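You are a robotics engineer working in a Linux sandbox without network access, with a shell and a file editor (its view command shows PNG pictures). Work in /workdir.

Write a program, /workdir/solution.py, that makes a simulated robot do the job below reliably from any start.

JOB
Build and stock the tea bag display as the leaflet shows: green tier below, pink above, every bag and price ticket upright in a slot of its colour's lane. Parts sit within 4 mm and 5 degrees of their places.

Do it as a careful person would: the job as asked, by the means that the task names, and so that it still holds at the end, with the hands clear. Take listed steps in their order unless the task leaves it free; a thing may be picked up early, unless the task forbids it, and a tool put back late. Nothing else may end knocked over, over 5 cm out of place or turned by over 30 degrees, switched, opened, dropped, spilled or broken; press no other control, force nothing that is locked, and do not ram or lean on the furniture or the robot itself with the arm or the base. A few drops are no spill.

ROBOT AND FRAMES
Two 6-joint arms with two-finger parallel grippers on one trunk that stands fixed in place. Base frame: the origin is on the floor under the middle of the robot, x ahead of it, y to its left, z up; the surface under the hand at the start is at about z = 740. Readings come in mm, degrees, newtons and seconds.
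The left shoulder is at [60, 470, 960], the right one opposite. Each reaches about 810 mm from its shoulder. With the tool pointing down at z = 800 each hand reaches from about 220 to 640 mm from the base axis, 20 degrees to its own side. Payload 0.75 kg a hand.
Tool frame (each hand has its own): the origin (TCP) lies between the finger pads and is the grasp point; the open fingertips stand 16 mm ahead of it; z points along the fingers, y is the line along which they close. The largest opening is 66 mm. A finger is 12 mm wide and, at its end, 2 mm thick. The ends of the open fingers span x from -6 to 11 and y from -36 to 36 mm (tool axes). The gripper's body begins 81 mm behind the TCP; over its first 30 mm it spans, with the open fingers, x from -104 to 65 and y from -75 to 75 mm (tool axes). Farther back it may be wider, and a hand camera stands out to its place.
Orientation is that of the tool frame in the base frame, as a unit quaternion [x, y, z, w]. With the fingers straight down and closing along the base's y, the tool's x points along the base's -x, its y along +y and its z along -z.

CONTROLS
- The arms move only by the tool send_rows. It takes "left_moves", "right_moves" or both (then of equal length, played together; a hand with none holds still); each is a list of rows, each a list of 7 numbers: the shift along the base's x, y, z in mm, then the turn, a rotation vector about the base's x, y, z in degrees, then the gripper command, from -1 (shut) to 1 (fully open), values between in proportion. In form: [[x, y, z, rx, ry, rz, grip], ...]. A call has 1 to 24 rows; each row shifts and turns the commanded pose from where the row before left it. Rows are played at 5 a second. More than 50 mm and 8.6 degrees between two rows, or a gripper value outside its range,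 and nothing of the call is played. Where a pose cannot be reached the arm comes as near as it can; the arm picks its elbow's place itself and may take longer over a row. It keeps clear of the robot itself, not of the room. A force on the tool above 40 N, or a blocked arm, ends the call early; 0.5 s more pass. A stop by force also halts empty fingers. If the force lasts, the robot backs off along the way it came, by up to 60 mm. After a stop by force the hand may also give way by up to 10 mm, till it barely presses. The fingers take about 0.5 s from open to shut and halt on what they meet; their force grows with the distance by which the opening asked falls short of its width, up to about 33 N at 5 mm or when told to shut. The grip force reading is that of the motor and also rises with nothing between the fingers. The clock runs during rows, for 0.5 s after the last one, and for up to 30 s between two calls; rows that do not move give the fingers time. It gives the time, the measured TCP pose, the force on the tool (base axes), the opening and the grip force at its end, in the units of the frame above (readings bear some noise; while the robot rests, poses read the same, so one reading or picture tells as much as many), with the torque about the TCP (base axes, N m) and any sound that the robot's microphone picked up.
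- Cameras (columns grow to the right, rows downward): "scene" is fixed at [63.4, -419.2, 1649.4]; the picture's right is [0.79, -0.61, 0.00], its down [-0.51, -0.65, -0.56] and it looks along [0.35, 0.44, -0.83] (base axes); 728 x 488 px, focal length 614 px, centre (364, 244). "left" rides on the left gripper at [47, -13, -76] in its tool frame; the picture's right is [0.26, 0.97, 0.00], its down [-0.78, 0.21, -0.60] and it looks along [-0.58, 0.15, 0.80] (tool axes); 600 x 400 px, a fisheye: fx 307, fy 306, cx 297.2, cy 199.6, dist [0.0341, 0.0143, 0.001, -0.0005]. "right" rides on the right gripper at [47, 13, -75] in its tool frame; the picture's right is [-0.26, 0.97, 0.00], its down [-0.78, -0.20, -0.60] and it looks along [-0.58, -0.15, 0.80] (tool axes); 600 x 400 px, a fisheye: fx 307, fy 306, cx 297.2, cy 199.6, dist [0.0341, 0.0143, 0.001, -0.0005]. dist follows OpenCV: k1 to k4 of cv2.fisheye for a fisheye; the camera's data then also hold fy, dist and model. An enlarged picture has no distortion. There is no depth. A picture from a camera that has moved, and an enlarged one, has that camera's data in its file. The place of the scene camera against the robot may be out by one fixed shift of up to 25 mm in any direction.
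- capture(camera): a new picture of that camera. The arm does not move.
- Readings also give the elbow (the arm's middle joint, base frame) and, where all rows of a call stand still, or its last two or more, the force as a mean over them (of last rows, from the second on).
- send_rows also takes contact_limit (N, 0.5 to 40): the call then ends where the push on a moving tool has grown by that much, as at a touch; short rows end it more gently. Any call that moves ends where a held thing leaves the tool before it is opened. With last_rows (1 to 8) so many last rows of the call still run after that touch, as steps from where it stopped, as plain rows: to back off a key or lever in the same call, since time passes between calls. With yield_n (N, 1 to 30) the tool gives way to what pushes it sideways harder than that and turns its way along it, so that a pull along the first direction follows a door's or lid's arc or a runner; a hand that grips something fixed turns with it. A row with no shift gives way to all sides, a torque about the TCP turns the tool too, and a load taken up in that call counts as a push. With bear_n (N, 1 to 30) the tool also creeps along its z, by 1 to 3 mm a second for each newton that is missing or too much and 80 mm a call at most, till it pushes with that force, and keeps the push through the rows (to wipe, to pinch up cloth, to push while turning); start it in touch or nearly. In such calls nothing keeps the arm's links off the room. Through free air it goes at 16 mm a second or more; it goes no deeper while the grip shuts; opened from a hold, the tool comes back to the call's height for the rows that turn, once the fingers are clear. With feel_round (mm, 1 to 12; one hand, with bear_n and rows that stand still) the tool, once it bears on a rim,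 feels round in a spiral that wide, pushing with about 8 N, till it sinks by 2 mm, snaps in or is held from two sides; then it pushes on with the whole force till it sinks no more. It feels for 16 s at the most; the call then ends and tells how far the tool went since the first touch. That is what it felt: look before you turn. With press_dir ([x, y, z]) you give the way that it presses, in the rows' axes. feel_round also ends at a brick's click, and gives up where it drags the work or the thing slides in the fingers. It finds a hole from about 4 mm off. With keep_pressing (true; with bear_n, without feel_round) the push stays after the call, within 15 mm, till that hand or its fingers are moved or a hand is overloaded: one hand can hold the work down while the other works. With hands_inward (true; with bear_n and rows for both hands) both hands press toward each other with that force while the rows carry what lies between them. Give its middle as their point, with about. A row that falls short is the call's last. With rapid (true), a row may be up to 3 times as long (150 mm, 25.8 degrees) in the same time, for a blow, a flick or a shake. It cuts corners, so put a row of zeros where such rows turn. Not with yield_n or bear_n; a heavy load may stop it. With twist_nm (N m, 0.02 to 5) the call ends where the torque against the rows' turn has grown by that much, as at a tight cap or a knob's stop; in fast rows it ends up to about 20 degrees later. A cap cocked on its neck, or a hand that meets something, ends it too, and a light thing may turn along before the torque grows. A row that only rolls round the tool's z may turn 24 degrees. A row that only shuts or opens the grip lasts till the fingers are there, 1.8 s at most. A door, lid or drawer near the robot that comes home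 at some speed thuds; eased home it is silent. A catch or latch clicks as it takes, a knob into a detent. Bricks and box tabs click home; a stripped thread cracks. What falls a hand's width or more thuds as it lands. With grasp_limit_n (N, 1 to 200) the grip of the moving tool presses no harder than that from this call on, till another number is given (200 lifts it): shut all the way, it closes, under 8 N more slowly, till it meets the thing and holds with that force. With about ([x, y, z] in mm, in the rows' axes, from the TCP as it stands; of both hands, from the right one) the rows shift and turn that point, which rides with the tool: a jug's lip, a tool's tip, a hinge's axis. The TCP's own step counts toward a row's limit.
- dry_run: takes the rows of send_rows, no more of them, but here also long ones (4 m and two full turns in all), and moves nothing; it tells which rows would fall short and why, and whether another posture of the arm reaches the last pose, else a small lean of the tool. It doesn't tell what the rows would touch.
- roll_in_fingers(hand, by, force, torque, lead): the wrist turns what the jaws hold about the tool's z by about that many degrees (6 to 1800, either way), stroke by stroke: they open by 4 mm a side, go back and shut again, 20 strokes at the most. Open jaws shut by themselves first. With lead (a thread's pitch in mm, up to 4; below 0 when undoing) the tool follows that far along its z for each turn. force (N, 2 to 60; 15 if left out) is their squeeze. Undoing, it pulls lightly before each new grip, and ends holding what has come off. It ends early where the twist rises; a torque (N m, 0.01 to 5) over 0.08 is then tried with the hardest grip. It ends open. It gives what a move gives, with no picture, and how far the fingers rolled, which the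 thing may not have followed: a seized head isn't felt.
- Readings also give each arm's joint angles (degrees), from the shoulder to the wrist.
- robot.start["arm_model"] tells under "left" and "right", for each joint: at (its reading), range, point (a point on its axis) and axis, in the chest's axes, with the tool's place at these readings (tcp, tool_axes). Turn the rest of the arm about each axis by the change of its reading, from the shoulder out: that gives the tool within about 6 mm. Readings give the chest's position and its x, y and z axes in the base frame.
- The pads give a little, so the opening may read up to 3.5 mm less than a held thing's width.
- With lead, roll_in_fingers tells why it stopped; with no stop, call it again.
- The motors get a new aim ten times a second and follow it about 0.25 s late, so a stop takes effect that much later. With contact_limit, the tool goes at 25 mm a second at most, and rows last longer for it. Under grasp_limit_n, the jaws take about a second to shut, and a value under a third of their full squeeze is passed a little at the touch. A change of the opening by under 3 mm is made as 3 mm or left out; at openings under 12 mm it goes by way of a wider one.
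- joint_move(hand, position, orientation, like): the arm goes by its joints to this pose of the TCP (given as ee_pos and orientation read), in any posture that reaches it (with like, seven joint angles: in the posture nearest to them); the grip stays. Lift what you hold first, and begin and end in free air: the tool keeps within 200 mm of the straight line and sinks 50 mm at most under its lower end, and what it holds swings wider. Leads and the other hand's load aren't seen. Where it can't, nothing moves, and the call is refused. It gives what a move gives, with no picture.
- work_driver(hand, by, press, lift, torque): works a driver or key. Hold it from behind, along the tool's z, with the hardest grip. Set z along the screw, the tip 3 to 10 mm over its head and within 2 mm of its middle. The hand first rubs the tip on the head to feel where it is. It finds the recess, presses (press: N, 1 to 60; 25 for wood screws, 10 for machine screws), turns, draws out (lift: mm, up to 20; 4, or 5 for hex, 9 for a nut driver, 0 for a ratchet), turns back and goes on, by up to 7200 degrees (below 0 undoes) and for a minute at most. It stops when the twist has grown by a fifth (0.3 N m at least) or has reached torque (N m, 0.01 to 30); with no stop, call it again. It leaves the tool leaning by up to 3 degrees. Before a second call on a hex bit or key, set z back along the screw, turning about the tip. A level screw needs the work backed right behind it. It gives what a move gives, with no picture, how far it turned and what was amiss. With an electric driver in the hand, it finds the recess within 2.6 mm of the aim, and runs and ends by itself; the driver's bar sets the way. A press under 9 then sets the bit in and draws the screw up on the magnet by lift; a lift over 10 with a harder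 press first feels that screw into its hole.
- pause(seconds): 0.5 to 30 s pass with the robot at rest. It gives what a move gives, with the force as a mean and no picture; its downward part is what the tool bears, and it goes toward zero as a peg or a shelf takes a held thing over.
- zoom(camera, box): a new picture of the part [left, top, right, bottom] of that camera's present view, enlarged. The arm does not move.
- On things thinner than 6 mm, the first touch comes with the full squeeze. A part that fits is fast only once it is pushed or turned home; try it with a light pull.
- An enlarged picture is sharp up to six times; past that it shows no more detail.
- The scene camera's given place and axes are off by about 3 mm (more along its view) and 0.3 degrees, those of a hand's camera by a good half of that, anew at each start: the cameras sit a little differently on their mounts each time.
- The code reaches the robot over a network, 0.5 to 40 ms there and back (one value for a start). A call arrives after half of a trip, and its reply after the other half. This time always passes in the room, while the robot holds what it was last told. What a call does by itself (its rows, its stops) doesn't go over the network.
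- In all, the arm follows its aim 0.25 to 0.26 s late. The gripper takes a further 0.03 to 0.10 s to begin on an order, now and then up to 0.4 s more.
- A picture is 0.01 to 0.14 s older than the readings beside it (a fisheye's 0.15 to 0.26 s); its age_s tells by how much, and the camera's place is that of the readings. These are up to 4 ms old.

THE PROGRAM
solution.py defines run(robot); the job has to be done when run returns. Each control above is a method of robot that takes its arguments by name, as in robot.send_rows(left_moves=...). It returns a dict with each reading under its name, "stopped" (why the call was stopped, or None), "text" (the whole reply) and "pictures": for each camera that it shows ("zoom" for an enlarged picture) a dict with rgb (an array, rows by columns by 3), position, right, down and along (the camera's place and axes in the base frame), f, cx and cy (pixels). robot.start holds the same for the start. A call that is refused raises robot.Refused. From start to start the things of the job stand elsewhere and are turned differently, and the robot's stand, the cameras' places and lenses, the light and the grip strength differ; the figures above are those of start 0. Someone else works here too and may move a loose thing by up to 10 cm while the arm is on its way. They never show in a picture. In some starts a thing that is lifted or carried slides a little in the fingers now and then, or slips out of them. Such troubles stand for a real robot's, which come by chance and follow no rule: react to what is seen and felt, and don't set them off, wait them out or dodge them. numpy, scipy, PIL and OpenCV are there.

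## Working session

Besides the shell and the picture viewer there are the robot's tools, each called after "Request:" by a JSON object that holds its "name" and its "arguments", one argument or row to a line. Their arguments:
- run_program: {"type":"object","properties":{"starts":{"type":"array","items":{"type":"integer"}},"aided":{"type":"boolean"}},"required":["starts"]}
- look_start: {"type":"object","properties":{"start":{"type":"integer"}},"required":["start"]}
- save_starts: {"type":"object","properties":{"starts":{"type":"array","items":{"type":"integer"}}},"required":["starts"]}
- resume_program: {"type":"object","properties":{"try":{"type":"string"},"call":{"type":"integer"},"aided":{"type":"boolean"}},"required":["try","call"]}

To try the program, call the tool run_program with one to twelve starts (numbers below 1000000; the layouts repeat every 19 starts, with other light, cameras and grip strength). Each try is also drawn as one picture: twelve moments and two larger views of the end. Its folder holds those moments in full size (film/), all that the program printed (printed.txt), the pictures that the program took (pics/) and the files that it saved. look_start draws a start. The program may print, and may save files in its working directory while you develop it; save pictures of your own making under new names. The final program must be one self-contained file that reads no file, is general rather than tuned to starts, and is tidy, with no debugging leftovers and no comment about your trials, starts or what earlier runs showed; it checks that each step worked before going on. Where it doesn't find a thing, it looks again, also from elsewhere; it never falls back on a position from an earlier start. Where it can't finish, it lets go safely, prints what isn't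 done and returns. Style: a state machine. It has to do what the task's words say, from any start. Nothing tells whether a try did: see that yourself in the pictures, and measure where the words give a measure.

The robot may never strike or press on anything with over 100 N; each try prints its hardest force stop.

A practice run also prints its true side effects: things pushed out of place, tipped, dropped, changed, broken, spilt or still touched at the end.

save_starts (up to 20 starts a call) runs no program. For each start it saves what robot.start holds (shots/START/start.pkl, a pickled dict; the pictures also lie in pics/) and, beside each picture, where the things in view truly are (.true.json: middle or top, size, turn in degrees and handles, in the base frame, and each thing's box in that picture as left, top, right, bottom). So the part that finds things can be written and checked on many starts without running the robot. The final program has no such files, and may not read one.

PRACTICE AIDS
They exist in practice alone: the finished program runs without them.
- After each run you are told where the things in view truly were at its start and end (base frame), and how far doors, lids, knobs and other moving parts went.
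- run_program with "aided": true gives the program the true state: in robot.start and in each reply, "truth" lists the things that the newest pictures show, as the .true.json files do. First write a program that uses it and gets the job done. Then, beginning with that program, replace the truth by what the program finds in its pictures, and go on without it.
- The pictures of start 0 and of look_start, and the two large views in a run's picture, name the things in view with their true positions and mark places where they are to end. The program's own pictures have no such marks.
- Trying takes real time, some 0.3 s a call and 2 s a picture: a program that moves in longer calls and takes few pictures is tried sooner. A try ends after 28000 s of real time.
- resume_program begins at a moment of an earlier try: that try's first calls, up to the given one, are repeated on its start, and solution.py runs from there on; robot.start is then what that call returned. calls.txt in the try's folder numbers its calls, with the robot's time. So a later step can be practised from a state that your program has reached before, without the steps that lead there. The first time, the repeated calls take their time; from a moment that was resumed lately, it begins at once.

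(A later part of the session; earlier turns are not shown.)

```bash
cd /workdir && cat src/a_base.py src/b_vision.py
```

```text
"""Builds and stocks the two-tier tea bag display with a two-armed robot."""
import copy
import functools
import itertools
from dataclasses import dataclass, replace

import cv2
import numpy as np
from scipy.optimize import linear_sum_assignment
from scipy.spatial.transform import Rotation

UP = np.array([0.0, 0.0, 1.0])
HANDS = ("left", "right")


# ---------------------------------------------------------------- poses

def turn(axis, degrees):
    c, s = np.cos(np.radians(degrees)), np.sin(np.radians(degrees))
    if axis == "x":
        return np.array([[1, 0, 0], [0, c, -s], [0, s, c]])
    if axis == "y":
        return np.array([[c, 0, s], [0, 1, 0], [-s, 0, c]])
    return np.array([[c, -s, 0], [s, c, 0], [0, 0, 1]])


def from_rotvec(degrees):
    return Rotation.from_rotvec(degrees, degrees=True).as_matrix()


def rotvec(rot):
    return Rotation.from_matrix(rot).as_rotvec(degrees=True)


def pose(place=(0, 0, 0), rot=None):
    out = np.eye(4)
    out[:3, 3] = place
    if rot is not None:
        out[:3, :3] = rot
    return out


def flat_pose(x, y, z, yaw):
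    return pose((x, y, z), turn("z", yaw))


def inverse(a):
    return pose(-a[:3, :3].T @ a[:3, 3], a[:3, :3].T)


def apply(a, points):
    return np.asarray(points, float) @ a[:3, :3].T + a[:3, 3]


def shifted(a, by):
    return pose(a[:3, 3] + np.asarray(by, float), a[:3, :3])


def gap(a, b):
    """Shift (mm) and turn (degrees) that lead from pose a to pose b, in base axes."""
    return np.r_[b[:3, 3] - a[:3, 3], rotvec(b[:3, :3] @ a[:3, :3].T)]


def moved(a, step):
    return pose(a[:3, 3] + step[:3], from_rotvec(step[3:]) @ a[:3, :3])


def lean_of(a):
    return float(np.degrees(np.arccos(np.clip(a[2, 2], -1, 1))))


def norm(v):
    return float(np.linalg.norm(v))


def unit(v):
    return np.asarray(v, float) / norm(v)


# ---------------------------------------------------------------- pictures

# Each material covers a short stretch of the (r, g) chromaticity plane.
HUES = {
    "pink": ((0.385, 0.285), (0.505, 0.210)),
    "green": ((0.336, 0.385), (0.335, 0.460)),
    "red": ((0.540, 0.235), (0.700, 0.160)),
    "yellow": ((0.425, 0.405), (0.550, 0.390)),
    "blue": ((0.250, 0.315), (0.150, 0.300)),
    "brown": ((0.415, 0.324), (0.480, 0.316)),
    "white": ((0.325, 0.328), (0.360, 0.338)),
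}
MATERIALS = list(HUES) + ["black", "hidden"]
BLACK, WHITE, BROWN = (MATERIALS.index(name) for name in ("black", "white", "brown"))


def hue_table():
    grid = np.stack(np.meshgrid(*[np.arange(256) / 320] * 2, indexing="ij"), -1)
    far = []
    for a, b in HUES.values():
        a, along = np.array(a), np.subtract(b, a)
        t = np.clip((grid - a) @ along / (along @ along), 0, 1)
        far.append((((grid - a - t[..., None] * along) * (1, 1.5)) ** 2).sum(-1))
    far = np.stack(far, -1)
    weight = np.exp(-(far - far.min(-1, keepdims=True)) / (2 * 0.022 ** 2))
    return (weight / weight.sum(-1, keepdims=True)).astype(np.float32)


HUE_TABLE = hue_table()


def white_balance(rgb):
    """Channel gains that make the room's grey surfaces neutral."""
    x = cv2.blur(rgb.astype(np.float32), (5, 5))[::3, ::3].reshape(-1, 3)
    x = x[(x.min(1) > 40) & (x.max(1) < 240)]
    cast, centre = np.log(x[:, [0, 2]] / x[:, [1]]), np.zeros(2)
    for reach in (0.25, 0.15, 0.1, 0.06, 0.06):
        near = cast[np.linalg.norm(cast - centre, axis=1) < reach]
        if len(near):
            centre = np.median(near, 0)
    return np.exp([-centre[0], 0, -centre[1]]).astype(np.float32)


def camera_pose(picture):
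    axes = np.column_stack([picture[k] for k in ("right", "down", "along")])
    return pose(picture["position"], Rotation.from_matrix(axes).as_matrix())


class View:
    """One picture from a hand's fisheye camera."""

    def __init__(self, picture, gains, camera):
        self.camera, self.dist = camera, picture["dist"]
        self.focal = np.array([picture["f"], picture["fy"]])
        self.centre = np.array([picture["cx"], picture["cy"]]) - 0.5
        self.image = cv2.GaussianBlur(picture["rgb"].astype(np.float32) * gains, (0, 0), 0.7)
        self.size = np.array(self.image.shape[1::-1])
        total = self.image.sum(2) + 1e-3
        index = np.clip(self.image[..., :2] / total[..., None] * 320 + 0.5, 0, 255).astype(int)
        share = HUE_TABLE[index[..., 0], index[..., 1]]
        browns = total[share[..., BROWN] > 0.6]
        self.light = float(np.median(browns)) if len(browns) > 500 else float(np.mean(total)) * 0.7
        bright = np.clip((total / self.light - 0.85) / 0.35, 0, 1)
        lit = np.clip((total / self.light - 0.15) / 0.15, 0, 1)
        share *= lit[..., None]
        black = share[..., WHITE] * (1 - bright) + 1 - lit
        share[..., WHITE] *= bright
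        self.share = np.dstack([share, black])

    def pose(self):
        return self.camera.world()

    def pixels(self, points):
        """Pixels of points given in the camera's frame."""
        side = np.linalg.norm(points[..., :2], axis=-1, keepdims=True) + 1e-9
        angle = np.arctan2(side, points[..., 2:])
        return points[..., :2] / side * self._bend(angle) * self.focal + self.centre

    def _bend(self, angle):
        return angle * np.polyval([*self.dist[::-1], 1], angle ** 2)

    def project(self, points):
        return self.pixels(apply(inverse(self.pose()), points))

    def rays(self, pixels):
        """Unit directions, in base axes, through pixels."""
        flat = (np.asarray(pixels, float) - self.centre) / self.focal
        side = np.linalg.norm(flat, axis=-1, keepdims=True) + 1e-9
        angle = np.arctan(side)
        for _ in range(6):
            angle = angle * side / self._bend(angle)
        return np.concatenate([flat / side * np.sin(angle), np.cos(angle)], -1) @ self.pose()[:3, :3].T

    def on_level(self, pixels, height):
        rays, eye = self.rays(pixels), self.pose()[:3, 3]
        return eye + rays * ((height - eye[2]) / np.minimum(rays[..., 2:], -1e-3))

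    def holds(self, pixels, margin=2):
        return ((pixels > margin) & (pixels < self.size - 1 - margin)).all(-1)

    def may_show(self, body):
        to_body = apply(body.world(), body.shape.middle) - self.pose()[:3, 3]
        middle, corner = self.rays([self.size / 2, (0, 0)])
        half_view = np.arccos(middle @ corner) + np.arcsin(min(body.shape.radius / norm(to_body), 1))
        return np.arccos(middle @ unit(to_body)) < half_view

    def remainder(self, bodies):
        """A lasting copy of the view, blacked out where these bodies are white or hide what is behind them."""
        pixels = np.mgrid[1:self.size[1]:3, 1:self.size[0]:3][::-1]
        met = cast(bodies, self.pose()[:3, 3], self.rays(pixels.reshape(2, -1).T))[1].reshape(pixels.shape[1:])
        known = cv2.resize(((met == WHITE) | (met > BLACK)).astype(np.float32), tuple(self.size)) > 0
        rest = copy.copy(self)
        rest.camera = Body("camera", None, self.pose())
        rest.share = np.where(known[..., None], np.arange(BLACK + 1) == BLACK, self.share)
        return rest

    def share_at(self, pixels, material):
        """How much each pixel looks like its material (nothing outside the picture)."""
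        at = np.clip(np.rint(pixels), 0, self.size - 1).astype(int)
        return self.share[at[..., 1], at[..., 0], material] * self.holds(pixels, 0)


# ---------------------------------------------------------------- solids

class Shape:
    """A rigid shape of boxes and of cylinders along its z, each of one material.

    A primitive whose `sharp` is False hides what is behind it but offers no edges.
    """

    def __init__(self, spacing=2.0):
        self.spacing = spacing
        self.boxes, self.cylinders, self._rims = [], [], []

    def box(self, xs, ys, zs, material, sharp=True):
        low, high = np.sort(np.array([xs, ys, zs], float), axis=1).T
        material = MATERIALS.index(material)
        self.boxes.append((*low, *high, material))
        for axis in range(3 if sharp else 0):
            a, b = np.eye(3)[[(axis + 1) % 3, (axis + 2) % 3]]
            along = np.eye(3)[axis]
            for first in (a, -a):
                for second in (b, -b):
                    edge = (low + high) / 2 + (first + second) * (high - low) / 2
                    points = edge + self._marks(high[axis] - low[axis])[:, None] * along
                    self._rim(points, first, second, material)
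        return self

    def cylinder(self, x, y, radius, zs, material, sharp=True):
        material = MATERIALS.index(material)
        self.cylinders.append((x, y, radius, *zs, material, sharp))
        if sharp:
            angle = np.linspace(0, 2 * np.pi, int(2 * np.pi * radius / self.spacing), endpoint=False)
            out = np.column_stack([np.cos(angle), np.sin(angle), 0 * angle])
            for z, face in zip(zs, (-UP, UP)):
                self._rim(out * radius + (x, y, z), out, face, material)
        return self

    def _marks(self, length):
        count = int(round((length - 2) / self.spacing))
        return (np.arange(count) - (count - 1) / 2) * self.spacing

    def _rim(self, points, first, second, material):
        faces = [np.broadcast_to(f, points.shape) for f in (first, second)]
        self._rims.append(np.column_stack([points, *faces, np.full(len(points), material)]))

    def done(self):
        self.boxes = np.array(self.boxes).reshape(-1, 7)
        self.cylinders = np.array(self.cylinders, float).reshape(-1, 7)
        self.rims = np.concatenate(self._rims + [np.zeros((0, 10))])
        c = self.cylinders
        self.lows = np.vstack([self.boxes[:, :3], np.column_stack([c[:, :2] - c[:, 2:3], c[:, 3]])])
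        self.highs = np.vstack([self.boxes[:, 3:6], np.column_stack([c[:, :2] + c[:, 2:3], c[:, 4]])])
        self.low, self.high = self.lows.min(0), self.highs.max(0)
        self.middle, self.radius = (self.low + self.high) / 2, norm(self.high - self.low) / 2
        self.materials = np.r_[self.boxes[:, 6], c[:, 5]].astype(int)
        return self

    def outline(self, eye):
        """Points, tangents, outward directions and materials of the outlines seen from eye."""
        points, first, second = self.rims[:, :3], self.rims[:, 3:6], self.rims[:, 6:9]
        keep = ((points - eye) * first).sum(1) * ((points - eye) * second).sum(1) < 0
        found = [np.column_stack([points, np.cross(first, second), first + second, self.rims[:, 9]])[keep]]
        for x, y, radius, z0, z1, material, sharp in self.cylinders:
            away = np.hypot(eye[0] - x, eye[1] - y)
            heights = self._marks(z1 - z0) + (z0 + z1) / 2
            for sign in (1, -1) if sharp and away > radius else ():
                angle = np.arctan2(eye[1] - y, eye[0] - x) + sign * np.arccos(radius / away)
                out = np.array([np.cos(angle), np.sin(angle), 0])
                line = np.tile([*(out * radius + (x, y, 0)), *UP, *out, material], (len(heights), 1))
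                line[:, 2] = heights
                found.append(line)
        return np.concatenate(found)

    def cast(self, eye, rays):
        """Distance to, and material of, the first hit of each ray (in the shape's frame)."""
        safe = np.where(np.abs(rays) < 1e-9, 1e-9, rays)[:, None]
        a, b = (self.lows - eye) / safe, (self.highs - eye) / safe
        enter, leave = np.minimum(a, b).max(2), np.maximum(a, b).min(2)
        if len(self.cylinders):
            n = len(self.boxes)
            off = eye[:2] - self.cylinders[:, :2]
            flat = (rays[:, :2] ** 2).sum(1)[:, None] + 1e-12
            half = rays[:, :2] @ off.T
            root = half ** 2 - flat * ((off ** 2).sum(1) - self.cylinders[:, 2] ** 2)
            width = np.sqrt(np.maximum(root, 0))
            enter[:, n:] = np.maximum(enter[:, n:], (-half - width) / flat)
            leave[:, n:] = np.where(root > 0, np.minimum(leave[:, n:], (-half + width) / flat), -1)
        enter = np.where((enter < leave) & (enter > 0), enter, np.inf)
        return enter.min(1), self.materials[enter.argmin(1)]


class Body:
    """Something with an uncertain pose: a part, a hand or a camera. It may ride on a parent."""

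    unknowns = 6

    def __init__(self, name, shape, place, parent=None):
        self.name, self.shape, self.pose, self.parent = name, shape, place, parent
        self.columns, self.found = None, True

    def world(self):
        return self.pose if self.parent is None else self.parent.world() @ self.pose

    def place(self):
        return self.world()[:3, 3]

    def follows(self, other):
        return self is other or (self.parent is not None and self.parent.follows(other))

    def state(self):
        return self.pose

    def set_state(self, state, step):
        self.pose = state @ pose(step[:3], from_rotvec(step[3:]))

    def own_twists(self):
        """The motion (speed of the base's origin, spin) that each unknown causes."""
        world = self.world()
        axes = np.radians(world[:3, :3].T)
        return np.block([[world[:3, :3].T, np.zeros((3, 3))], [np.cross(world[:3, 3], axes), axes]]).T

    def twists(self, width):
        out = np.zeros((6, width)) if self.parent is None else self.parent.twists(width)
        if self.columns is not None:
            out[:, self.columns] = self.own_twists()
        return out


def cast(bodies, eye, rays):
    """Distance, material and index of the body that each ray meets first."""
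    depth = np.full(len(rays), np.inf)
    material, owner = np.full(len(rays), BROWN), np.full(len(rays), -1)
    for index, body in enumerate(bodies):
        world = body.world()
        to_middle = apply(world, body.shape.middle) - eye
        near = np.flatnonzero(to_middle @ to_middle - (rays @ to_middle) ** 2 < body.shape.radius ** 2)
        if len(near):
            hit, met = body.shape.cast(apply(inverse(world), eye), rays[near] @ world[:3, :3])
            first = hit < depth[near]
            depth[near[first]], material[near[first]], owner[near[first]] = hit[first], met[first], index
    return depth, material, owner


# ---------------------------------------------------------------- fitting shapes to pictures

class Edges:
    """The colour edges that one body should show in one view, and where they were found."""

    def __init__(self, view, body, bodies, spacing=4.0):
        self.view, self.body = view, body
        world, eye = body.world(), view.pose()[:3, 3]
        line = body.shape.outline(apply(inverse(world), eye))
        points = apply(world, line[:, :3])
        at = view.project(points)
        along = view.project(points + line[:, 3:6] @ world[:3, :3].T * 0.5) - at
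        out = view.project(points + line[:, 6:9] @ world[:3, :3].T * 0.5) - at
        length = np.linalg.norm(along, axis=1) + 1e-9
        normal = along[:, ::-1] * (1, -1) / length[:, None]
        normal *= np.sign((normal * out).sum(1))[:, None]
        cover = np.cumsum(np.minimum(length * 2 * body.shape.spacing, spacing)) // spacing
        keep = np.flatnonzero(view.holds(at, 5) & (np.diff(cover, prepend=-1) > 0))
        sides = np.concatenate([at[keep] + normal[keep] * offset for offset in (-1.5, 2.5, 0.2)])
        depth, met, _ = (x.reshape(3, -1) for x in cast(bodies, eye, view.rays(sides)))
        material, far = line[keep, 9].astype(int), np.linalg.norm(points[keep] - eye, axis=1)
        seen = (met[0] == material) & (met[1] != material) & (met[1] < BLACK) & (depth[2] > far - 4)
        keep = keep[seen]
        self.points, self.normal, self.material = line[keep, :3], normal[keep], material[seen]
        self.scale = view.focal[0] / float(np.median(far[seen])) if len(keep) else 1.0
        self.found = np.zeros((len(keep), 2))
        self.weight = np.zeros(len(keep))

    def predicted(self):
        return self.view.project(apply(self.body.world(), self.points))

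    def contrast(self, at):
        """How clearly the material ends at the pixels `at`, going outward."""
        return (self.view.share_at(at - self.normal * 2, self.material)
                - self.view.share_at(at + self.normal * 2, self.material))

    def search(self, millimetres):
        self.reach = reach = int(np.clip(millimetres * self.scale, 3, 40))
        steps = np.arange(-reach, reach + 1)
        at = self.predicted() + steps[:, None, None] * self.normal
        score = self.contrast(at) * (1 - 0.5 * (steps[:, None] / reach) ** 2)
        best = score.argmax(0)
        rough = at[best, np.arange(len(best))]
        fine = np.arange(-3.5, 3.6, 0.5)
        grid = (rough + fine[:, None, None] * self.normal).astype(np.float32)
        colours = cv2.remap(self.view.image, grid[..., 0], grid[..., 1], cv2.INTER_LINEAR,
                            borderMode=cv2.BORDER_REPLICATE)
        slope = np.maximum((np.diff(colours, axis=0) * (colours[-2] - colours[1])).sum(2), 0)
        slope = np.maximum(slope - 0.4 * slope.max(0), 0) + 1e-9
        self.found = rough + ((slope * (fine[1:, None] - 0.25)).sum(0) / slope.sum(0))[:, None] * self.normal
        clear = self.view.share_at(rough + self.normal * 3.5, BLACK) < 0.6
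        self.weight = (self.contrast(rough) > 0.4) * clear * 1.0

    def misses(self):
        return ((self.predicted() - self.found) * self.normal).sum(1)

    def normal_equations(self, tightness):
        """Information about, and pull on, the body's motion against the camera."""
        points = apply(self.body.world(), self.points)
        at = self.view.project(points + np.vstack([np.zeros(3), np.eye(3) * 0.01])[:, None])
        misses = ((at[0] - self.found) * self.normal).sum(1)
        slope = ((at[1:] - at[0]) * self.normal).sum(2).T / 0.01
        slope = np.hstack([slope, np.cross(points, slope)])
        weight = self.weight / (1 + (misses / (self.reach * tightness)) ** 2) ** 2 / (1.2 + (0.5 * self.scale) ** 2)
        return slope.T @ (slope * weight[:, None]), slope.T @ (weight * misses)

    def tally(self):
        """How many points agree with the picture, of those that nothing dark hides."""
        good = (np.abs(self.misses()) < max(1.5, 0.6 * self.scale)) & (self.weight > 0)
        at = self.predicted()
        dark = np.maximum(*(self.view.share_at(at + self.normal * side, BLACK) for side in (-2, 3.5))) > 0.6
        return np.array([good.sum(), (good | ~dark).sum()])


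class Belief:
    """The poses of all bodies and their joint covariance (mm, degrees): an iterated Kalman filter."""

    def __init__(self):
        self.bodies, self.cov = [], np.zeros((0, 0))

    def add(self, body, spread):
        body.columns = np.arange(body.unknowns) + len(self.cov)
        self.cov = np.pad(self.cov, (0, body.unknowns))
        self.bodies.append(body)
        self.loosen(body, spread)
        return body

    def loosen(self, body, spread, pivot=None):
        """Adds doubt along and about the body's own axes; the turns are about the pivot."""
        root = np.diag(np.asarray(spread, float))
        if pivot is not None:
            root[:3, 3:] = np.cross(pivot, np.radians(root[3:, 3:])).T
        self.cov[np.ix_(body.columns, body.columns)] += root @ root.T

    def fade(self, body, keep):
        self.cov[body.columns] *= keep
        self.cov[:, body.columns] *= keep

    def put(self, body, place, parent, spread, pivot=None):
        body.pose, body.parent = place, parent
        self.fade(body, 0.0)
        self.loosen(body, spread, pivot)

    def doubt(self, body, against, point):
        """Spread (mm, base axes) of a point that rides on one body, as seen from another."""
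        twists = body.twists(len(self.cov)) - against.twists(len(self.cov))
        slope = twists[:3] + np.cross(twists[3:].T, point).T
        return np.sqrt(np.diag(slope @ self.cov @ slope.T))

    def solids(self):
        return [b for b in self.bodies if b.shape is not None and b.found]

    def snapshot(self):
        return [(b.state(), b.parent) for b in self.bodies], self.cov.copy()

    def restore(self, snapshot):
        states, cov = snapshot
        self.cov = cov.copy()
        for body, (state, parent) in zip(self.bodies, states):
            body.parent = parent
            body.set_state(state, np.zeros(body.unknowns))

    def fit(self, views, targets, reaches, first_guess=None):
        """Lays the targets onto their edges in the views; returns each target's tally."""
        origins, width = [b.state() for b in self.bodies], len(self.cov)
        state = np.zeros(width) if first_guess is None else first_guess
        for reach in reaches:
            self._set(origins, state)
            shown = [Edges(view, body, self.solids()) for view in views for body in targets if view.may_show(body)]
            shown = [edges for edges in shown if len(edges.points)]
            for edges in shown:
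                edges.search(reach)
            for tightness in (0.6, 0.4, 0.3):
                information, pull = np.zeros((width, width)), np.zeros(width)
                for edges in shown:
                    twists = edges.body.twists(width) - edges.view.camera.twists(width)
                    square, slope = edges.normal_equations(tightness)
                    information += twists.T @ square @ twists
                    pull += twists.T @ slope
                used = np.flatnonzero(information.any(0))
                information = information[np.ix_(used, used)]
                gain = self.cov[:, used] @ np.linalg.inv(np.eye(len(used)) + information @ self.cov[np.ix_(used, used)])
                state = gain @ (information @ state[used] - pull[used])
                self._set(origins, state)
        self.cov = self.cov - gain @ information @ self.cov[used]
        self.cov = (self.cov + self.cov.T) / 2
        return {b: sum((e.tally() for e in shown if e.body is b), np.zeros(2, int)) for b in targets}

    def _set(self, origins, state):
        for body, origin in zip(self.bodies, origins):
            body.set_state(origin, state[body.columns])

    def swing(self, view, targets, degrees):
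        """A first guess for `fit`: the turn of the camera that lays the most edges in place."""
        edges = [e for e in (Edges(view, body, self.solids(), 9.0) for body in targets) if len(e.points)]
        camera, step = view.pose(), np.degrees(3 / view.focal[0])
        swings = np.arange(-int(degrees / step), int(degrees / step) + 1) * step
        pans = np.stack(np.meshgrid(swings, swings), -1).reshape(-1, 2)
        best, best_turn = 0.0, np.eye(3)
        for roll in np.arange(-int(degrees / 1.5), int(degrees / 1.5) + 1) * 1.5:
            turns = from_rotvec(np.column_stack([pans, np.full(len(pans), roll)]))
            score = np.zeros(len(pans))
            for e in edges:
                score += e.contrast(view.pixels(apply(inverse(camera) @ e.body.world(), e.points) @ turns)).sum(1)
            if score.max() > best:
                best, best_turn = score.max(), turns[score.argmax()]
        guess = np.zeros(len(self.cov))
        guess[view.camera.columns[3:]] = rotvec(best_turn)
        return guess


def candidates(views, marks, area, yaws, count, step=4.0):
    """Poses on the table where the views show the marks' materials, the best first.

    A mark is (x, y, z, materials, weight); area is (x from, x to, y from, y to).
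    """
    border = int(max(np.hypot(m[0], m[1]) for m in marks) / step) + 2
    xs, ys = (np.arange(area[i] - border * step, area[i + 1] + border * step, step) for i in (0, 2))
    grid = np.stack(np.meshgrid(xs, ys, [TABLE_Z], indexing="ij"), -1)[:, :, 0]
    maps = {}
    for z, materials in {m[2:4] for m in marks}:
        shown = open_to_view = 0
        for view in views:
            at = view.project(grid + UP * z)
            shown += sum(view.share_at(at, MATERIALS.index(m)) for m in materials)
            open_to_view += view.holds(at, 0) - view.share_at(at, BLACK)
        maps[z, materials] = shown / np.maximum(open_to_view, 0.7)
    rows, columns = len(xs) - 2 * border, len(ys) - 2 * border
    scores = np.zeros((len(yaws), rows, columns), np.float32)
    for score, yaw in zip(scores, yaws):
        rot = turn("z", yaw)[:2, :2]
        for x, y, z, materials, weight in marks:
            i, j = np.rint(rot @ (x, y) / step).astype(int) + border
            score += weight * maps[z, materials][i:i + rows, j:j + columns]
    scores /= sum(max(m[4], 0) for m in marks)
    found = []
    for _ in range(count):
        k, i, j = np.unravel_index(scores.argmax(), scores.shape)
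        found.append((float(scores[k, i, j]), flat_pose(xs[i + border], ys[j + border], TABLE_Z, yaws[k])))
        scores[:, max(i - 4, 0):i + 5, max(j - 4, 0):j + 5] = -1
    return found
```

```bash
cd /workdir && cat src/c_parts.py src/d_arm.py
```

```text
# ---------------------------------------------------------------- the things (x to the back, y to the left)

TABLE_Z = 740.0
LANES = {"red": 83.0, "yellow": 0.0, "blue": -83.0}
TAGS = tuple(LANES)
SOCKETS = [(x, y) for y in (145.0, -145.0) for x in (50.0, -50.0)]
STOREY = 139.0
ON_TABLE = np.array([1, 1, 0, 0, 0, 0.4])


@dataclass(frozen=True)
class Kind:
    """How one kind of part is handled. Its faces are pinched, along its own x.

    `swivel` is how far it may turn in the fingers when it catches, `nudges` are the shifts (x, y) tried then,
    and `caught` are the ways (y, z, lean) in which it can come to rest on the rim of its seat.
    """

    name: str
    grip_height: float
    thickness: float
    opening: float
    squeeze: float
    rise: float
    aim: float
    press: float
    play: tuple
    room: float = 2.5
    steepest: float = 50.0
    twist: float = 0.0
    offsets: tuple = (0,)
    spins: tuple = (0,)
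    leans: tuple = (0,)
    swivel: float = 1.5
    nudges: tuple = ((0, 0), (0, 0), (0, 1.5), (0, -1.5), (1.5, 0), (-1.5, 0))
    caught: tuple = ()


BAG = Kind("tea bag", grip_height=100, thickness=8, opening=28, squeeze=14, rise=35, aim=1.4, press=-2,
           play=(1.2, 1.0, 0.5, 0.4, 0.8, 1.5), leans=(0, 5, 10), swivel=6,
           nudges=((0, 0), (0, 0), (0, 4), (0, -4), (0, 8), (0, -8)), caught=((16, 12, 20), (-16, 12, -20)))
POST = Kind("post", grip_height=125, thickness=20, opening=38, squeeze=20, rise=38, aim=1.1, press=5,
            play=(0.3, 0.3, 0.5, 0.7, 0.7, 0), spins=tuple(range(0, 360, 20)))
TICKET = Kind("price ticket", grip_height=46, thickness=2.3, opening=34, squeeze=30, rise=28, aim=0.7, press=1,
              play=(0.3, 0.5, 0.5, 0.3, 4, 1.2), room=-4, steepest=34, twist=2, leans=(0, 4, 8, 13),
              caught=((4, 6, 13), (-4, 6, -13)))
TIER = Kind("tier", grip_height=44, thickness=30, opening=43, squeeze=200, rise=32, aim=1.2, press=4,
            play=(1, 1, 0.7, 0.3, 0.3, 0.4), steepest=45, offsets=(0, 11, -11, 72, -72, 83, -83),
            caught=((0, 9, 3.5), (0, 9, -3.5), (0, 18, 0)))


class Thing(Body):
    """A part, or a holder of parts. Its hull is what the hands and their loads keep clear of."""

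    def __init__(self, name, shape, hull, marks=(), kind=None, colour=None):
        super().__init__(name, shape, np.eye(4))
        self.hull, self.marks, self.kind, self.colour = hull, list(marks), kind, colour
        self.seats, self.seat, self.checked, self.found, self.redone = [], None, False, False, 0

    def __str__(self):
        return self.name if self.colour is None else f"{self.colour} {self.name}"

    @property
    def opening(self):
        return self.kind.opening if self.seat is None else self.seat.opening

    @property
    def fallen(self):
        return self.kind is POST and self.parent is None

    def stance(self):
        """The pose in which it is picked up: the fingers set a ticket upright in its slot."""
        if self.seat is None or self.kind is not TICKET:
            return self.world()
        lean, pivot = rotvec((inverse(self.seat.world()) @ self.world())[:3, :3])[1], UP * self.seat.depth / 2
        return self.world() @ pose(pivot, turn("y", -lean)) @ pose(-pivot)

    def family(self):
        return [self] + [t for seat in self.seats if seat.part for t in seat.part.family()]

    def all_marks(self):
        """The colours to look for, with what stands on it; a tier on top hides all else."""
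        parts = [seat for seat in self.seats if seat.part]
        for seat in parts:
            if seat.kind is TIER:
                return [(x, y, z + STOREY, *rest) for x, y, z, *rest in seat.part.all_marks()]
        return self.marks + [mark for seat in parts for mark in part_marks(seat.kind, *seat.place[:3, 3])]

    def set_found(self, found):
        for member in self.family():
            member.found = found

    def root(self):
        return self if self.parent is None else self.parent.root()

    def sit_on(self, seat):
        if self.seat is not None:
            self.seat.part = None
        self.seat, self.checked = seat, False
        if seat is not None:
            seat.part = self

    def add_seat(self, kind, place, depth, colour=None, opening=None, play=None):
        self.seats.append(Seat(self, kind, pose(place), depth, opening or kind.opening, colour, play or kind.play))


@dataclass(eq=False)
class Seat:
    """A place for one part: on a holder, or on the table. The fingers have room for `opening` there."""

    holder: Thing
    kind: Kind
    place: np.ndarray
    depth: float
    opening: float
    colour: str = None
    play: tuple = None
    part: Thing = None

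    def world(self):
        return self.place if self.holder is None else self.holder.world() @ self.place

    stance = world

    def suits(self, part):
        return part.kind is self.kind and part.colour == self.colour

    def errors(self):
        """How far (mm, degrees) the part's middle is from where it should be."""
        off, middle = inverse(self.world()) @ self.part.world(), self.part.hull.middle
        return norm(apply(off, middle) - middle), lean_of(off) if self.kind is POST else norm(rotvec(off[:3, :3]))

    def holds_well(self, share=0.82):
        """Whether the part is within this share of the 4 mm and 5 degrees that are allowed."""
        shift, angle = self.errors()
        return shift < 12 if self.holder is None else shift < 4 * share and angle < 5 * share

    def filled(self):
        return self.part is not None and self.suits(self.part) and self.part.checked


def block(half_x, half_y, top):
    return Shape().box((-half_x, half_x), (-half_y, half_y), (0, top), "hidden", False).done()


def make_tier(colour):
    shape = Shape()
    for x, y in SOCKETS:
        shape.cylinder(x, y, 15.55, (17.9 if colour == "green" else 0, 40), colour)
        if colour == "green":
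            shape.cylinder(x, y, 14.5, (0, 17.9), "black", False)
    for side in (1, -1):
        shape.box((side * 52, side * 63.95), (-131.9, 131.9), (15.3, 28.5), colour)
        shape.box((-40, 40), (side * 130, side * 149.9), (14.8, 28.9), colour)
    shape.box((-53, 53), (-131, 131), (18, 22), colour, False)
    if colour == "green":  # its back takes on the colour of what lies behind it
        shape.box((63, 64.4), (-132, 132), (15, 28.3), "hidden", False)
    for lane, y in LANES.items():
        shape.box((-9.4, 9.4), (y - 29.9, y + 29.9), (22.2, 41.9), lane)
        for side in (1, -1):
            shape.box((side * 12, side * 38), (y - 40, y + 40), (22, 42), colour, False)
        if colour == "pink":
            shape.box((-64.1, -53), (y - 29.3, y + 29.3), (28.5, 39.8), colour)
        else:
            shape.box((-64.4, -63), (y - 31, y + 31), (15, 28.8), "hidden", False)
    marks = [(0, y + along, 42, (lane,), 2) for lane, y in LANES.items() for along in (-18, 0, 18)]
    marks += [(x, y, 30, (colour,), 1) for x in (-57, -25, 25, 57) for y in (-140, -83, 0, 83, 140)]
    tier = Thing("tier", shape.done(), block(65.5, 160.5, 43), marks, TIER, colour)
    for x in (25, -25):
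        for lane, y in LANES.items():
            tier.add_seat(BAG, (x, y, 22.5), 19.5, lane)
    if colour == "green":
        for x, y in SOCKETS:
            tier.add_seat(POST, (x, y, 22), 18)
        tier.add_seat(TIER, (0, 0, STOREY), 18, "pink")
    else:
        for lane, y in LANES.items():
            tier.add_seat(TICKET, (-58.5, y, 29), 11, lane, opening=9.5)
    return tier


def part_shape(kind, colour):
    if kind is BAG:
        shape = Shape().box((-3.9, 3.9), (-20.7, 20.7), (78.3, 103.5), colour)
        shape.box((-1, 1), (-35, 35), (0, 100), "white", False)
        return shape.box((-6, 6), (-30, 30), (0, 65), "white", False).done()
    if kind is POST:
        return Shape().cylinder(0, 0, 10.05, (3, 132), colour).done()
    return Shape().box((-1.15, 1.15), (-24.6, 24.6), (0, 44), colour).done()


def make_part(kind):
    if kind is BAG:
        hull = Shape().box((-8, 8), (-36, 36), (0, 70), "hidden").box((-1.5, 1.5), (-36, 36), (70, 102), "hidden")
        hull.box((-4, 4), (-21, 21), (78, 106), "hidden").done()
    elif kind is POST:
        hull = Shape().cylinder(0, 0, 10, (0, 135), "hidden").done()
    else:
        hull = block(1.5, 25, 44)
    return Thing(kind.name, part_shape(kind, "white"), hull, kind=kind)


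def part_marks(kind, x, y, z):
    """What a part that stands at (x, y, z) on a holder looks like, whatever its colour."""
    if kind is BAG:
        return [(x, y + side, z + 100, TAGS, 1) for side in (-12, 12)]
    if kind is POST:
        return [(x, y, z + height, ("white",), 1) for height in (45, 90, 130)]
    return [(x, y + side, z + height, TAGS, 0.5) for side in (-18, 0, 18) for height in (24, 40)]


def fallen_marks(place):
    """What a post in this pose looks like: white along its axis and not around it. Its far end may be hidden."""
    points = [((0, 0, -12), -0.7)]
    for z, weight in ((8, 1), (32, 1), (70, 0.3), (120, 0.3)):
        points += [((0, 0, z), weight), ((18, 0, z), -weight / 2), ((-18, 0, z), -weight / 2)]
    return [(*np.round(apply(place, point)), ("white",), weight) for point, weight in points]


def make_caddy():
    shape = Shape().box((-135.7, 135.7), (-46.3, 46.3), (0, 1), "white")
    places = (np.arange(6) - 2.5) * 46
    for x in places:
        shape.box((x - 13, x + 13), (-40.3, 40.3), (1, 23.6), "white")
    marks = [(x, y, 12, ("white",), 0.25) for x in places for y in (-36, 36)]
    caddy = Thing("caddy", shape.done(), block(136, 46, 26), marks)
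    for x in places:
        caddy.add_seat(BAG, (x, 0, 6), 20)
    return caddy


def make_post_stand():
    shape = Shape().box((-45, 45), (-45, 45), (0, 8), "brown", False)
    places = [(x, y) for x in (-24, 24) for y in (-24, 24)]
    for x, y in places:
        shape.cylinder(x, y, 16, (0, 32), "brown", False)
    marks = [(x, y, 10, ("brown",), 0.4) for x in (-42, 0, 42) for y in (-42, 0, 42)]
    marks += [(x, y, 138, ("white",), -0.5) for x, y in ((-55, 0), (55, 0), (0, 55), (0, -55), (0, 0))]
    stand = Thing("post stand", shape.done(), block(45, 45, 32), marks)
    for x, y in places:
        stand.add_seat(POST, (x, y, 8), 24)
    return stand


def make_ticket_stand():
    shape = Shape().box((-58, 58), (-34, 34), (0, 6), "brown", False)
    places = (-44, 0, 44)
    for x in places:
        shape.box((x - 5, x + 5), (-29, 29), (0, 18), "brown", False)
    marks = [(x, y, 30, ("brown",), 0.5) for x in places for y in (-38, 38)]
    stand = Thing("ticket stand", shape.done(), block(58, 34, 19), marks)
    for x in places:
        stand.add_seat(TICKET, (x, 0, 6), 12, play=(2.5, 2, 0.5, 0.3, 5, 3))
    return stand


def make_leaflet():
    """The room taken by the leaflet, which leans back from its foot."""
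    hull = Shape()
    for low in range(0, 320, 40):
        hull.box((low * 0.2, 140), (-225, 225), (low, low + 40), "hidden", False)
    return Thing("leaflet", None, hull.done())


# ---------------------------------------------------------------- the arms

class Trouble(Exception):
    """Something did not go as planned."""


class Linkage:
    """An arm's kinematics. Joints: swing, shoulder, elbow, forearm, wrist, roll.

    `errors` are those of the six joints' zeros, the shoulder's place and the three lengths.
    """

    USED = [0, 1, 3, 4, 5, 6]

    def __init__(self, start, side):
        model = start["arm_model"][side]
        points, at = np.array(model["point"])[self.USED], np.array(model["at"])[self.USED]
        self.limits = np.array(model["range"])[self.USED]
        self.sign = float(np.sign(model["axis"][0][2]))
        self.shoulder = points[1] + start["chest position"]
        upper = points[2] - points[1]
        self.lengths = np.array([norm(upper), norm(points[4] - points[2]), norm(model["tcp"] - points[4])])
        outward = upper @ turn("z", self.sign * at[0])[:, 0]
        self.kink = np.degrees(np.arctan2(outward, upper[2])) - at[1]
        self.errors = np.zeros(12)

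    def chain(self, joints):
        """Shoulder, elbow, wrist and TCP; the tool's pose; the joints' axes."""
        q, lengths = joints + self.errors[:6], self.lengths + self.errors[9:]
        base = turn("z", self.sign * q[0])
        fore = base @ turn("y", q[1] + q[2]) @ turn("z", self.sign * q[3])
        tool = fore @ turn("y", q[4]) @ turn("z", self.sign * q[5])
        links = np.array([base @ turn("y", q[1] + self.kink)[:, 2], fore[:, 2], tool[:, 2]]) * lengths[:, None]
        points = np.cumsum(np.vstack([self.shoulder + self.errors[6:9], links]), 0)
        axes = np.array([self.sign * UP, base[:, 1], base[:, 1], self.sign * fore[:, 2], fore[:, 1],
                         self.sign * tool[:, 2]])
        return points, pose(points[3], tool), axes

    def forward(self, joints):
        return self.chain(joints)[1]

    def solve(self, tool):
        """Joint angles with the elbow up and the wrist bent downward, or None if out of reach."""
        upper, fore, last = self.lengths + self.errors[9:]
        wrist = tool[:3, 3] - tool[:3, 2] * last - self.shoulder - self.errors[6:9]
        bend = (wrist @ wrist - upper ** 2 - fore ** 2) / (2 * upper * fore)
        if abs(bend) >= 1:
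            return None
        bend = np.arccos(bend)
        swing = np.degrees(np.arctan2(wrist[1], wrist[0]))
        at_shoulder = np.arctan2(fore * np.sin(bend), upper + fore * np.cos(bend))
        lean = np.degrees(np.arccos(wrist[2] / norm(wrist)) - at_shoulder)
        rest = (turn("z", swing) @ turn("y", lean + np.degrees(bend))).T @ tool[:3, :3]
        forearm, roll = np.degrees([np.arctan2(rest[1, 2], rest[0, 2]), np.arctan2(rest[2, 1], -rest[2, 0])])
        return np.array([self.sign * swing, lean - self.kink, np.degrees(bend) + self.kink, self.sign * forearm,
                         np.degrees(np.arccos(np.clip(rest[2, 2], -1, 1))), self.sign * roll]) - self.errors[:6]

    def slack(self, joints):
        """Degrees to the nearest joint limit or singular posture."""
        if joints is None:
            return -np.inf
        return min((joints - self.limits[:, 0]).min(), (self.limits[:, 1] - joints).min(),
                   (joints[2] - self.kink - 14) / 2, (joints[4] - 15) / 3, (100 - abs(joints[3])) / 3)


class Arm(Body):
    """One arm with its hand and camera. The errors of its linkage are learnt from every picture."""

    unknowns = 12
    ERROR_SPREAD = [1.5, 0.6, 0.6, 3.5, 2.0, 3.5, 4, 2, 1.5, 2, 2, 1]
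    HAND_SPREAD = np.array([0.4, 0.4, 0.5, 0.13, 0.13, 0.13])
    PLAY = np.array([0.3, 0.78, 0.5, 0.16, 0.16, 0.32])
    LEARNING = np.array([0.6, 0.7, 0.35, 0.3, 0.2, 0.4])

    def __init__(self, robot, side, belief):
        self.robot, self.side, self.belief = robot, side, belief
        self.nominal, self.link = Linkage(robot.start, side), Linkage(robot.start, side)
        self.outward = -self.link.sign
        reading = self.reading(robot.start)
        self.joints, self.opening = self.nominal.solve(reading), robot.start[f"{side}_opening"]
        super().__init__(f"{side} arm", None, reading)
        picture = robot.start["pictures"][side]
        self.gains, self.mount = white_balance(picture["rgb"]), inverse(reading) @ camera_pose(picture)
        belief.add(self, self.ERROR_SPREAD)
        self.hand = belief.add(Body(f"{side} hand", None, np.eye(4), self), self.HAND_SPREAD)
        self.camera = belief.add(Body(f"{side} camera", None, self.mount, self.hand), [1.3] * 3 + [0.17] * 3)
        self.command, self.grip, self.stopped = reading, 1.0, None
        self.sides, self.extra_lag = np.ones(6), np.zeros((2, 6))
        self.load = None

    def state(self):
        return self.link.errors

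    def set_state(self, state, step):
        self.link.errors = state + step
        self.pose = self.link.forward(self.joints)

    def own_twists(self):
        points, _, axes = self.link.chain(self.joints)
        axes, links = np.radians(axes), np.diff(points, axis=0)
        shifts = np.vstack([np.eye(3), links / np.linalg.norm(links, axis=1)[:, None]])
        return np.block([[np.cross(points[[0, 0, 1, 2, 2, 2]], axes), axes], [shifts, np.zeros((6, 3))]]).T

    def reading(self, reply):
        return pose(reply[f"{self.side}_ee_pos"], Rotation.from_quat(reply[f"{self.side}_orientation"]).as_matrix())

    def tool(self):
        return self.hand.world()

    def joints_for(self, tool):
        return self.link.solve(tool @ inverse(self.hand.pose))

    def view(self):
        picture = self.robot.capture(camera=self.side)["pictures"][self.side]
        rot = (camera_pose(picture) @ inverse(self.mount))[:3, :3]
        self._stand_at(pose(self.nominal.forward(self.joints)[:3, 3], rot))
        return View(picture, self.gains, self.camera)

    def _stand_at(self, reading):
        before, joints = self.pose, self.nominal.solve(reading)
        self.joints = self.joints if joints is None else joints
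        self.pose = self.link.forward(self.joints)
        step = gap(before, self.pose)
        keep = np.exp(-(norm(step[:3]) + 3 * norm(step[3:])) / 120)
        self.hand.pose = pose(self.hand.pose[:3, 3] * keep, from_rotvec(rotvec(self.hand.pose[:3, :3]) * keep))
        self.belief.fade(self.hand, keep)
        self.belief.loosen(self.hand, self.HAND_SPREAD * np.sqrt(1 - keep ** 2))

    def holds(self, part):
        return 0.6 * part.kind.thickness < self.opening < part.kind.thickness + 2

    def take(self, reply):
        self._stand_at(self.reading(reply))
        self.opening, self.stopped = reply[f"{self.side}_opening"], reply["stopped"]
        if self.stopped:
            self.command = self.nominal.forward(self.joints + self._lag(self.joints, self.sides * 0))

    def _lag(self, joints, sides):
        """How far a joint's command has to lead it, against friction and weight."""
        points, tool, axes = self.nominal.chain(joints)
        levers = np.linalg.norm(points[1:3, :2] - points[0, :2], axis=1)
        hanging = axes @ np.cross(UP, tool[:3, 2])
        sag = np.array([0, levers[1] / 390, (levers[1] - levers[0]) / 480, 0.5 * hanging[3], 0.3 * hanging[4], 0])
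        return self.PLAY * sides - sag + np.where(sides > 0, *self.extra_lag) * np.abs(sides)

    def _send(self, rows, **options):
        self.take(self.robot.send_rows(**{f"{self.side}_moves": [list(map(float, r)) for r in rows]}, **options))
        if self.stopped:
            raise Trouble(f"the {self.name} was stopped: {self.stopped}")
        if self.load is not None and not self.holds(self.load):
            raise Trouble(f"the {self.load} has left the fingers")

    def jump(self, joints):
        """A move by the joints through free air."""
        self.sides = np.sign(joints - self.joints)
        self.command = self.nominal.forward(joints + self._lag(joints, self.sides))
        self.sync()

    def sync(self):
        """Rows are relative, so the robot's command drifts; this sets it outright."""
        place, rot = self.command[:3, 3], Rotation.from_matrix(self.command[:3, :3])
        like = np.insert(self.nominal.solve(self.command), 2, 0.0)
        self.take(self.robot.joint_move(hand=self.side, position=place.tolist(), orientation=rot.as_quat().tolist(),
                                        like=like.tolist()))

    def line(self, start, goal):
        """Joint angles along the straight line between two tool poses, or None if out of reach."""
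        step = gap(start, goal)
        count = int(max(norm(step[:3]) / 12, norm(step[3:]) / 4)) + 2
        path = [self.joints_for(moved(start, step * t)) for t in np.linspace(0, 1, count)]
        if min(self.link.slack(q) for q in path[1:]) < 0.6 or path[0] is None:
            return None
        return np.array(path) if np.abs(np.diff(path, axis=0)).max() < 30 else None

    def _timed(self, path, pace):
        """Joint angles for the rows of one stretch: slow at both ends, at most `pace` mm a row."""
        tools = [self.nominal.forward(q) for q in path]
        steps = np.array([gap(a, b) for a, b in zip(tools, tools[1:])])
        lengths = np.max([np.linalg.norm(steps[:, :3], axis=1), 6 * np.linalg.norm(steps[:, 3:], axis=1),
                          3 * np.abs(np.diff(path, axis=0)).max(1)], axis=0)
        along = np.r_[0, np.cumsum(lengths + 1e-9)]
        for count in itertools.count(1):
            rank = np.arange(count)
            sizes = np.minimum(np.minimum(1.5 * 2.5 ** rank, 0.25 * 2.2 ** rank[::-1]), pace)
            if sizes.sum() >= along[-1] and count > 3:
                marks = np.cumsum(sizes) / sizes.sum() * along[-1]
                return np.column_stack([np.interp(marks, along, column) for column in path.T])

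    def follow(self, stretches, pace=36, free=True):
        """Moves along joint paths, leading each joint by its lag."""
        targets = np.vstack([self.joints] + [self._timed(path, pace) for path in stretches])
        commands, held, moving = [], self.nominal.solve(self.command), np.ptp(targets, axis=0) > 0.06
        for before, target in zip(targets, targets[1:]):
            sides = np.where(moving & (target != before), np.sign(target - before), self.sides)
            if not commands and (sides != self.sides).any():
                commands.append(np.where(moving, before + self._lag(before, sides), held))
            self.sides = sides
            commands.append(np.where(moving, target + self._lag(target, sides), held))
        rows = []
        for joints in commands:
            command = self.nominal.forward(np.clip(joints, *self.link.limits.T))
            step = gap(self.command, command)
            count = int(max(norm(step[:3]) / 49, norm(step[3:]) / 8.5)) + 1
            rows += [[*step / count, self.grip]] * count
            self.command = command
        for part in np.array_split(rows, (len(rows) + 23) // 24):
            self._send(part)
        if free:
            lead = np.clip(targets[-1] - self.joints, -0.5, 0.5) * moving * self.LEARNING
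            self.extra_lag[(self.sides < 0) * 1, np.arange(6)] += lead
            self.extra_lag = np.clip(self.extra_lag, -0.8, 0.8)

    def move(self, goal, pace=12, free=True):
        """Takes the tool straight to a pose."""
        path = self.line(self.tool(), goal)
        if path is None:
            raise Trouble(f"the {self.name} cannot reach")
        self.follow([path], pace, free)

    def miss(self, goal, point):
        """How far a point (tool axes) is from where the goal pose would put it."""
        return apply(self.tool(), point) - apply(goal, point)

    def settle(self, goal, point=(0, 0, 0), within=1.0, tries=6):
        """Moves to a pose through free air and corrects until the point is in place."""
        short = np.zeros(3)
        for tried in range(tries):
            allowed = within * (1 + 0.12 * tried)
            if norm(self.miss(goal, point) * (1, 1, 0.3)) < allowed and norm(gap(self.tool(), goal)[3:]) < allowed:
                return
            self.move(goal)
            before, short = short, gap(self.tool(), goal)[:3]
            if tried > 1 and min(norm(before), norm(short)) > 6 and before @ short > 0:
                raise Trouble(f"something holds up the {self.name}")

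    def set_opening(self, opening):
        grip = opening / 33 - 1
        if abs(grip - self.grip) > 0.01:
            self.grip = grip
            self._send([[0] * 6 + [grip]])

    def shut(self, squeeze):
        self.grip = -1.0
        self._send([[0] * 6 + [-1]] * 3, grasp_limit_n=squeeze)
```

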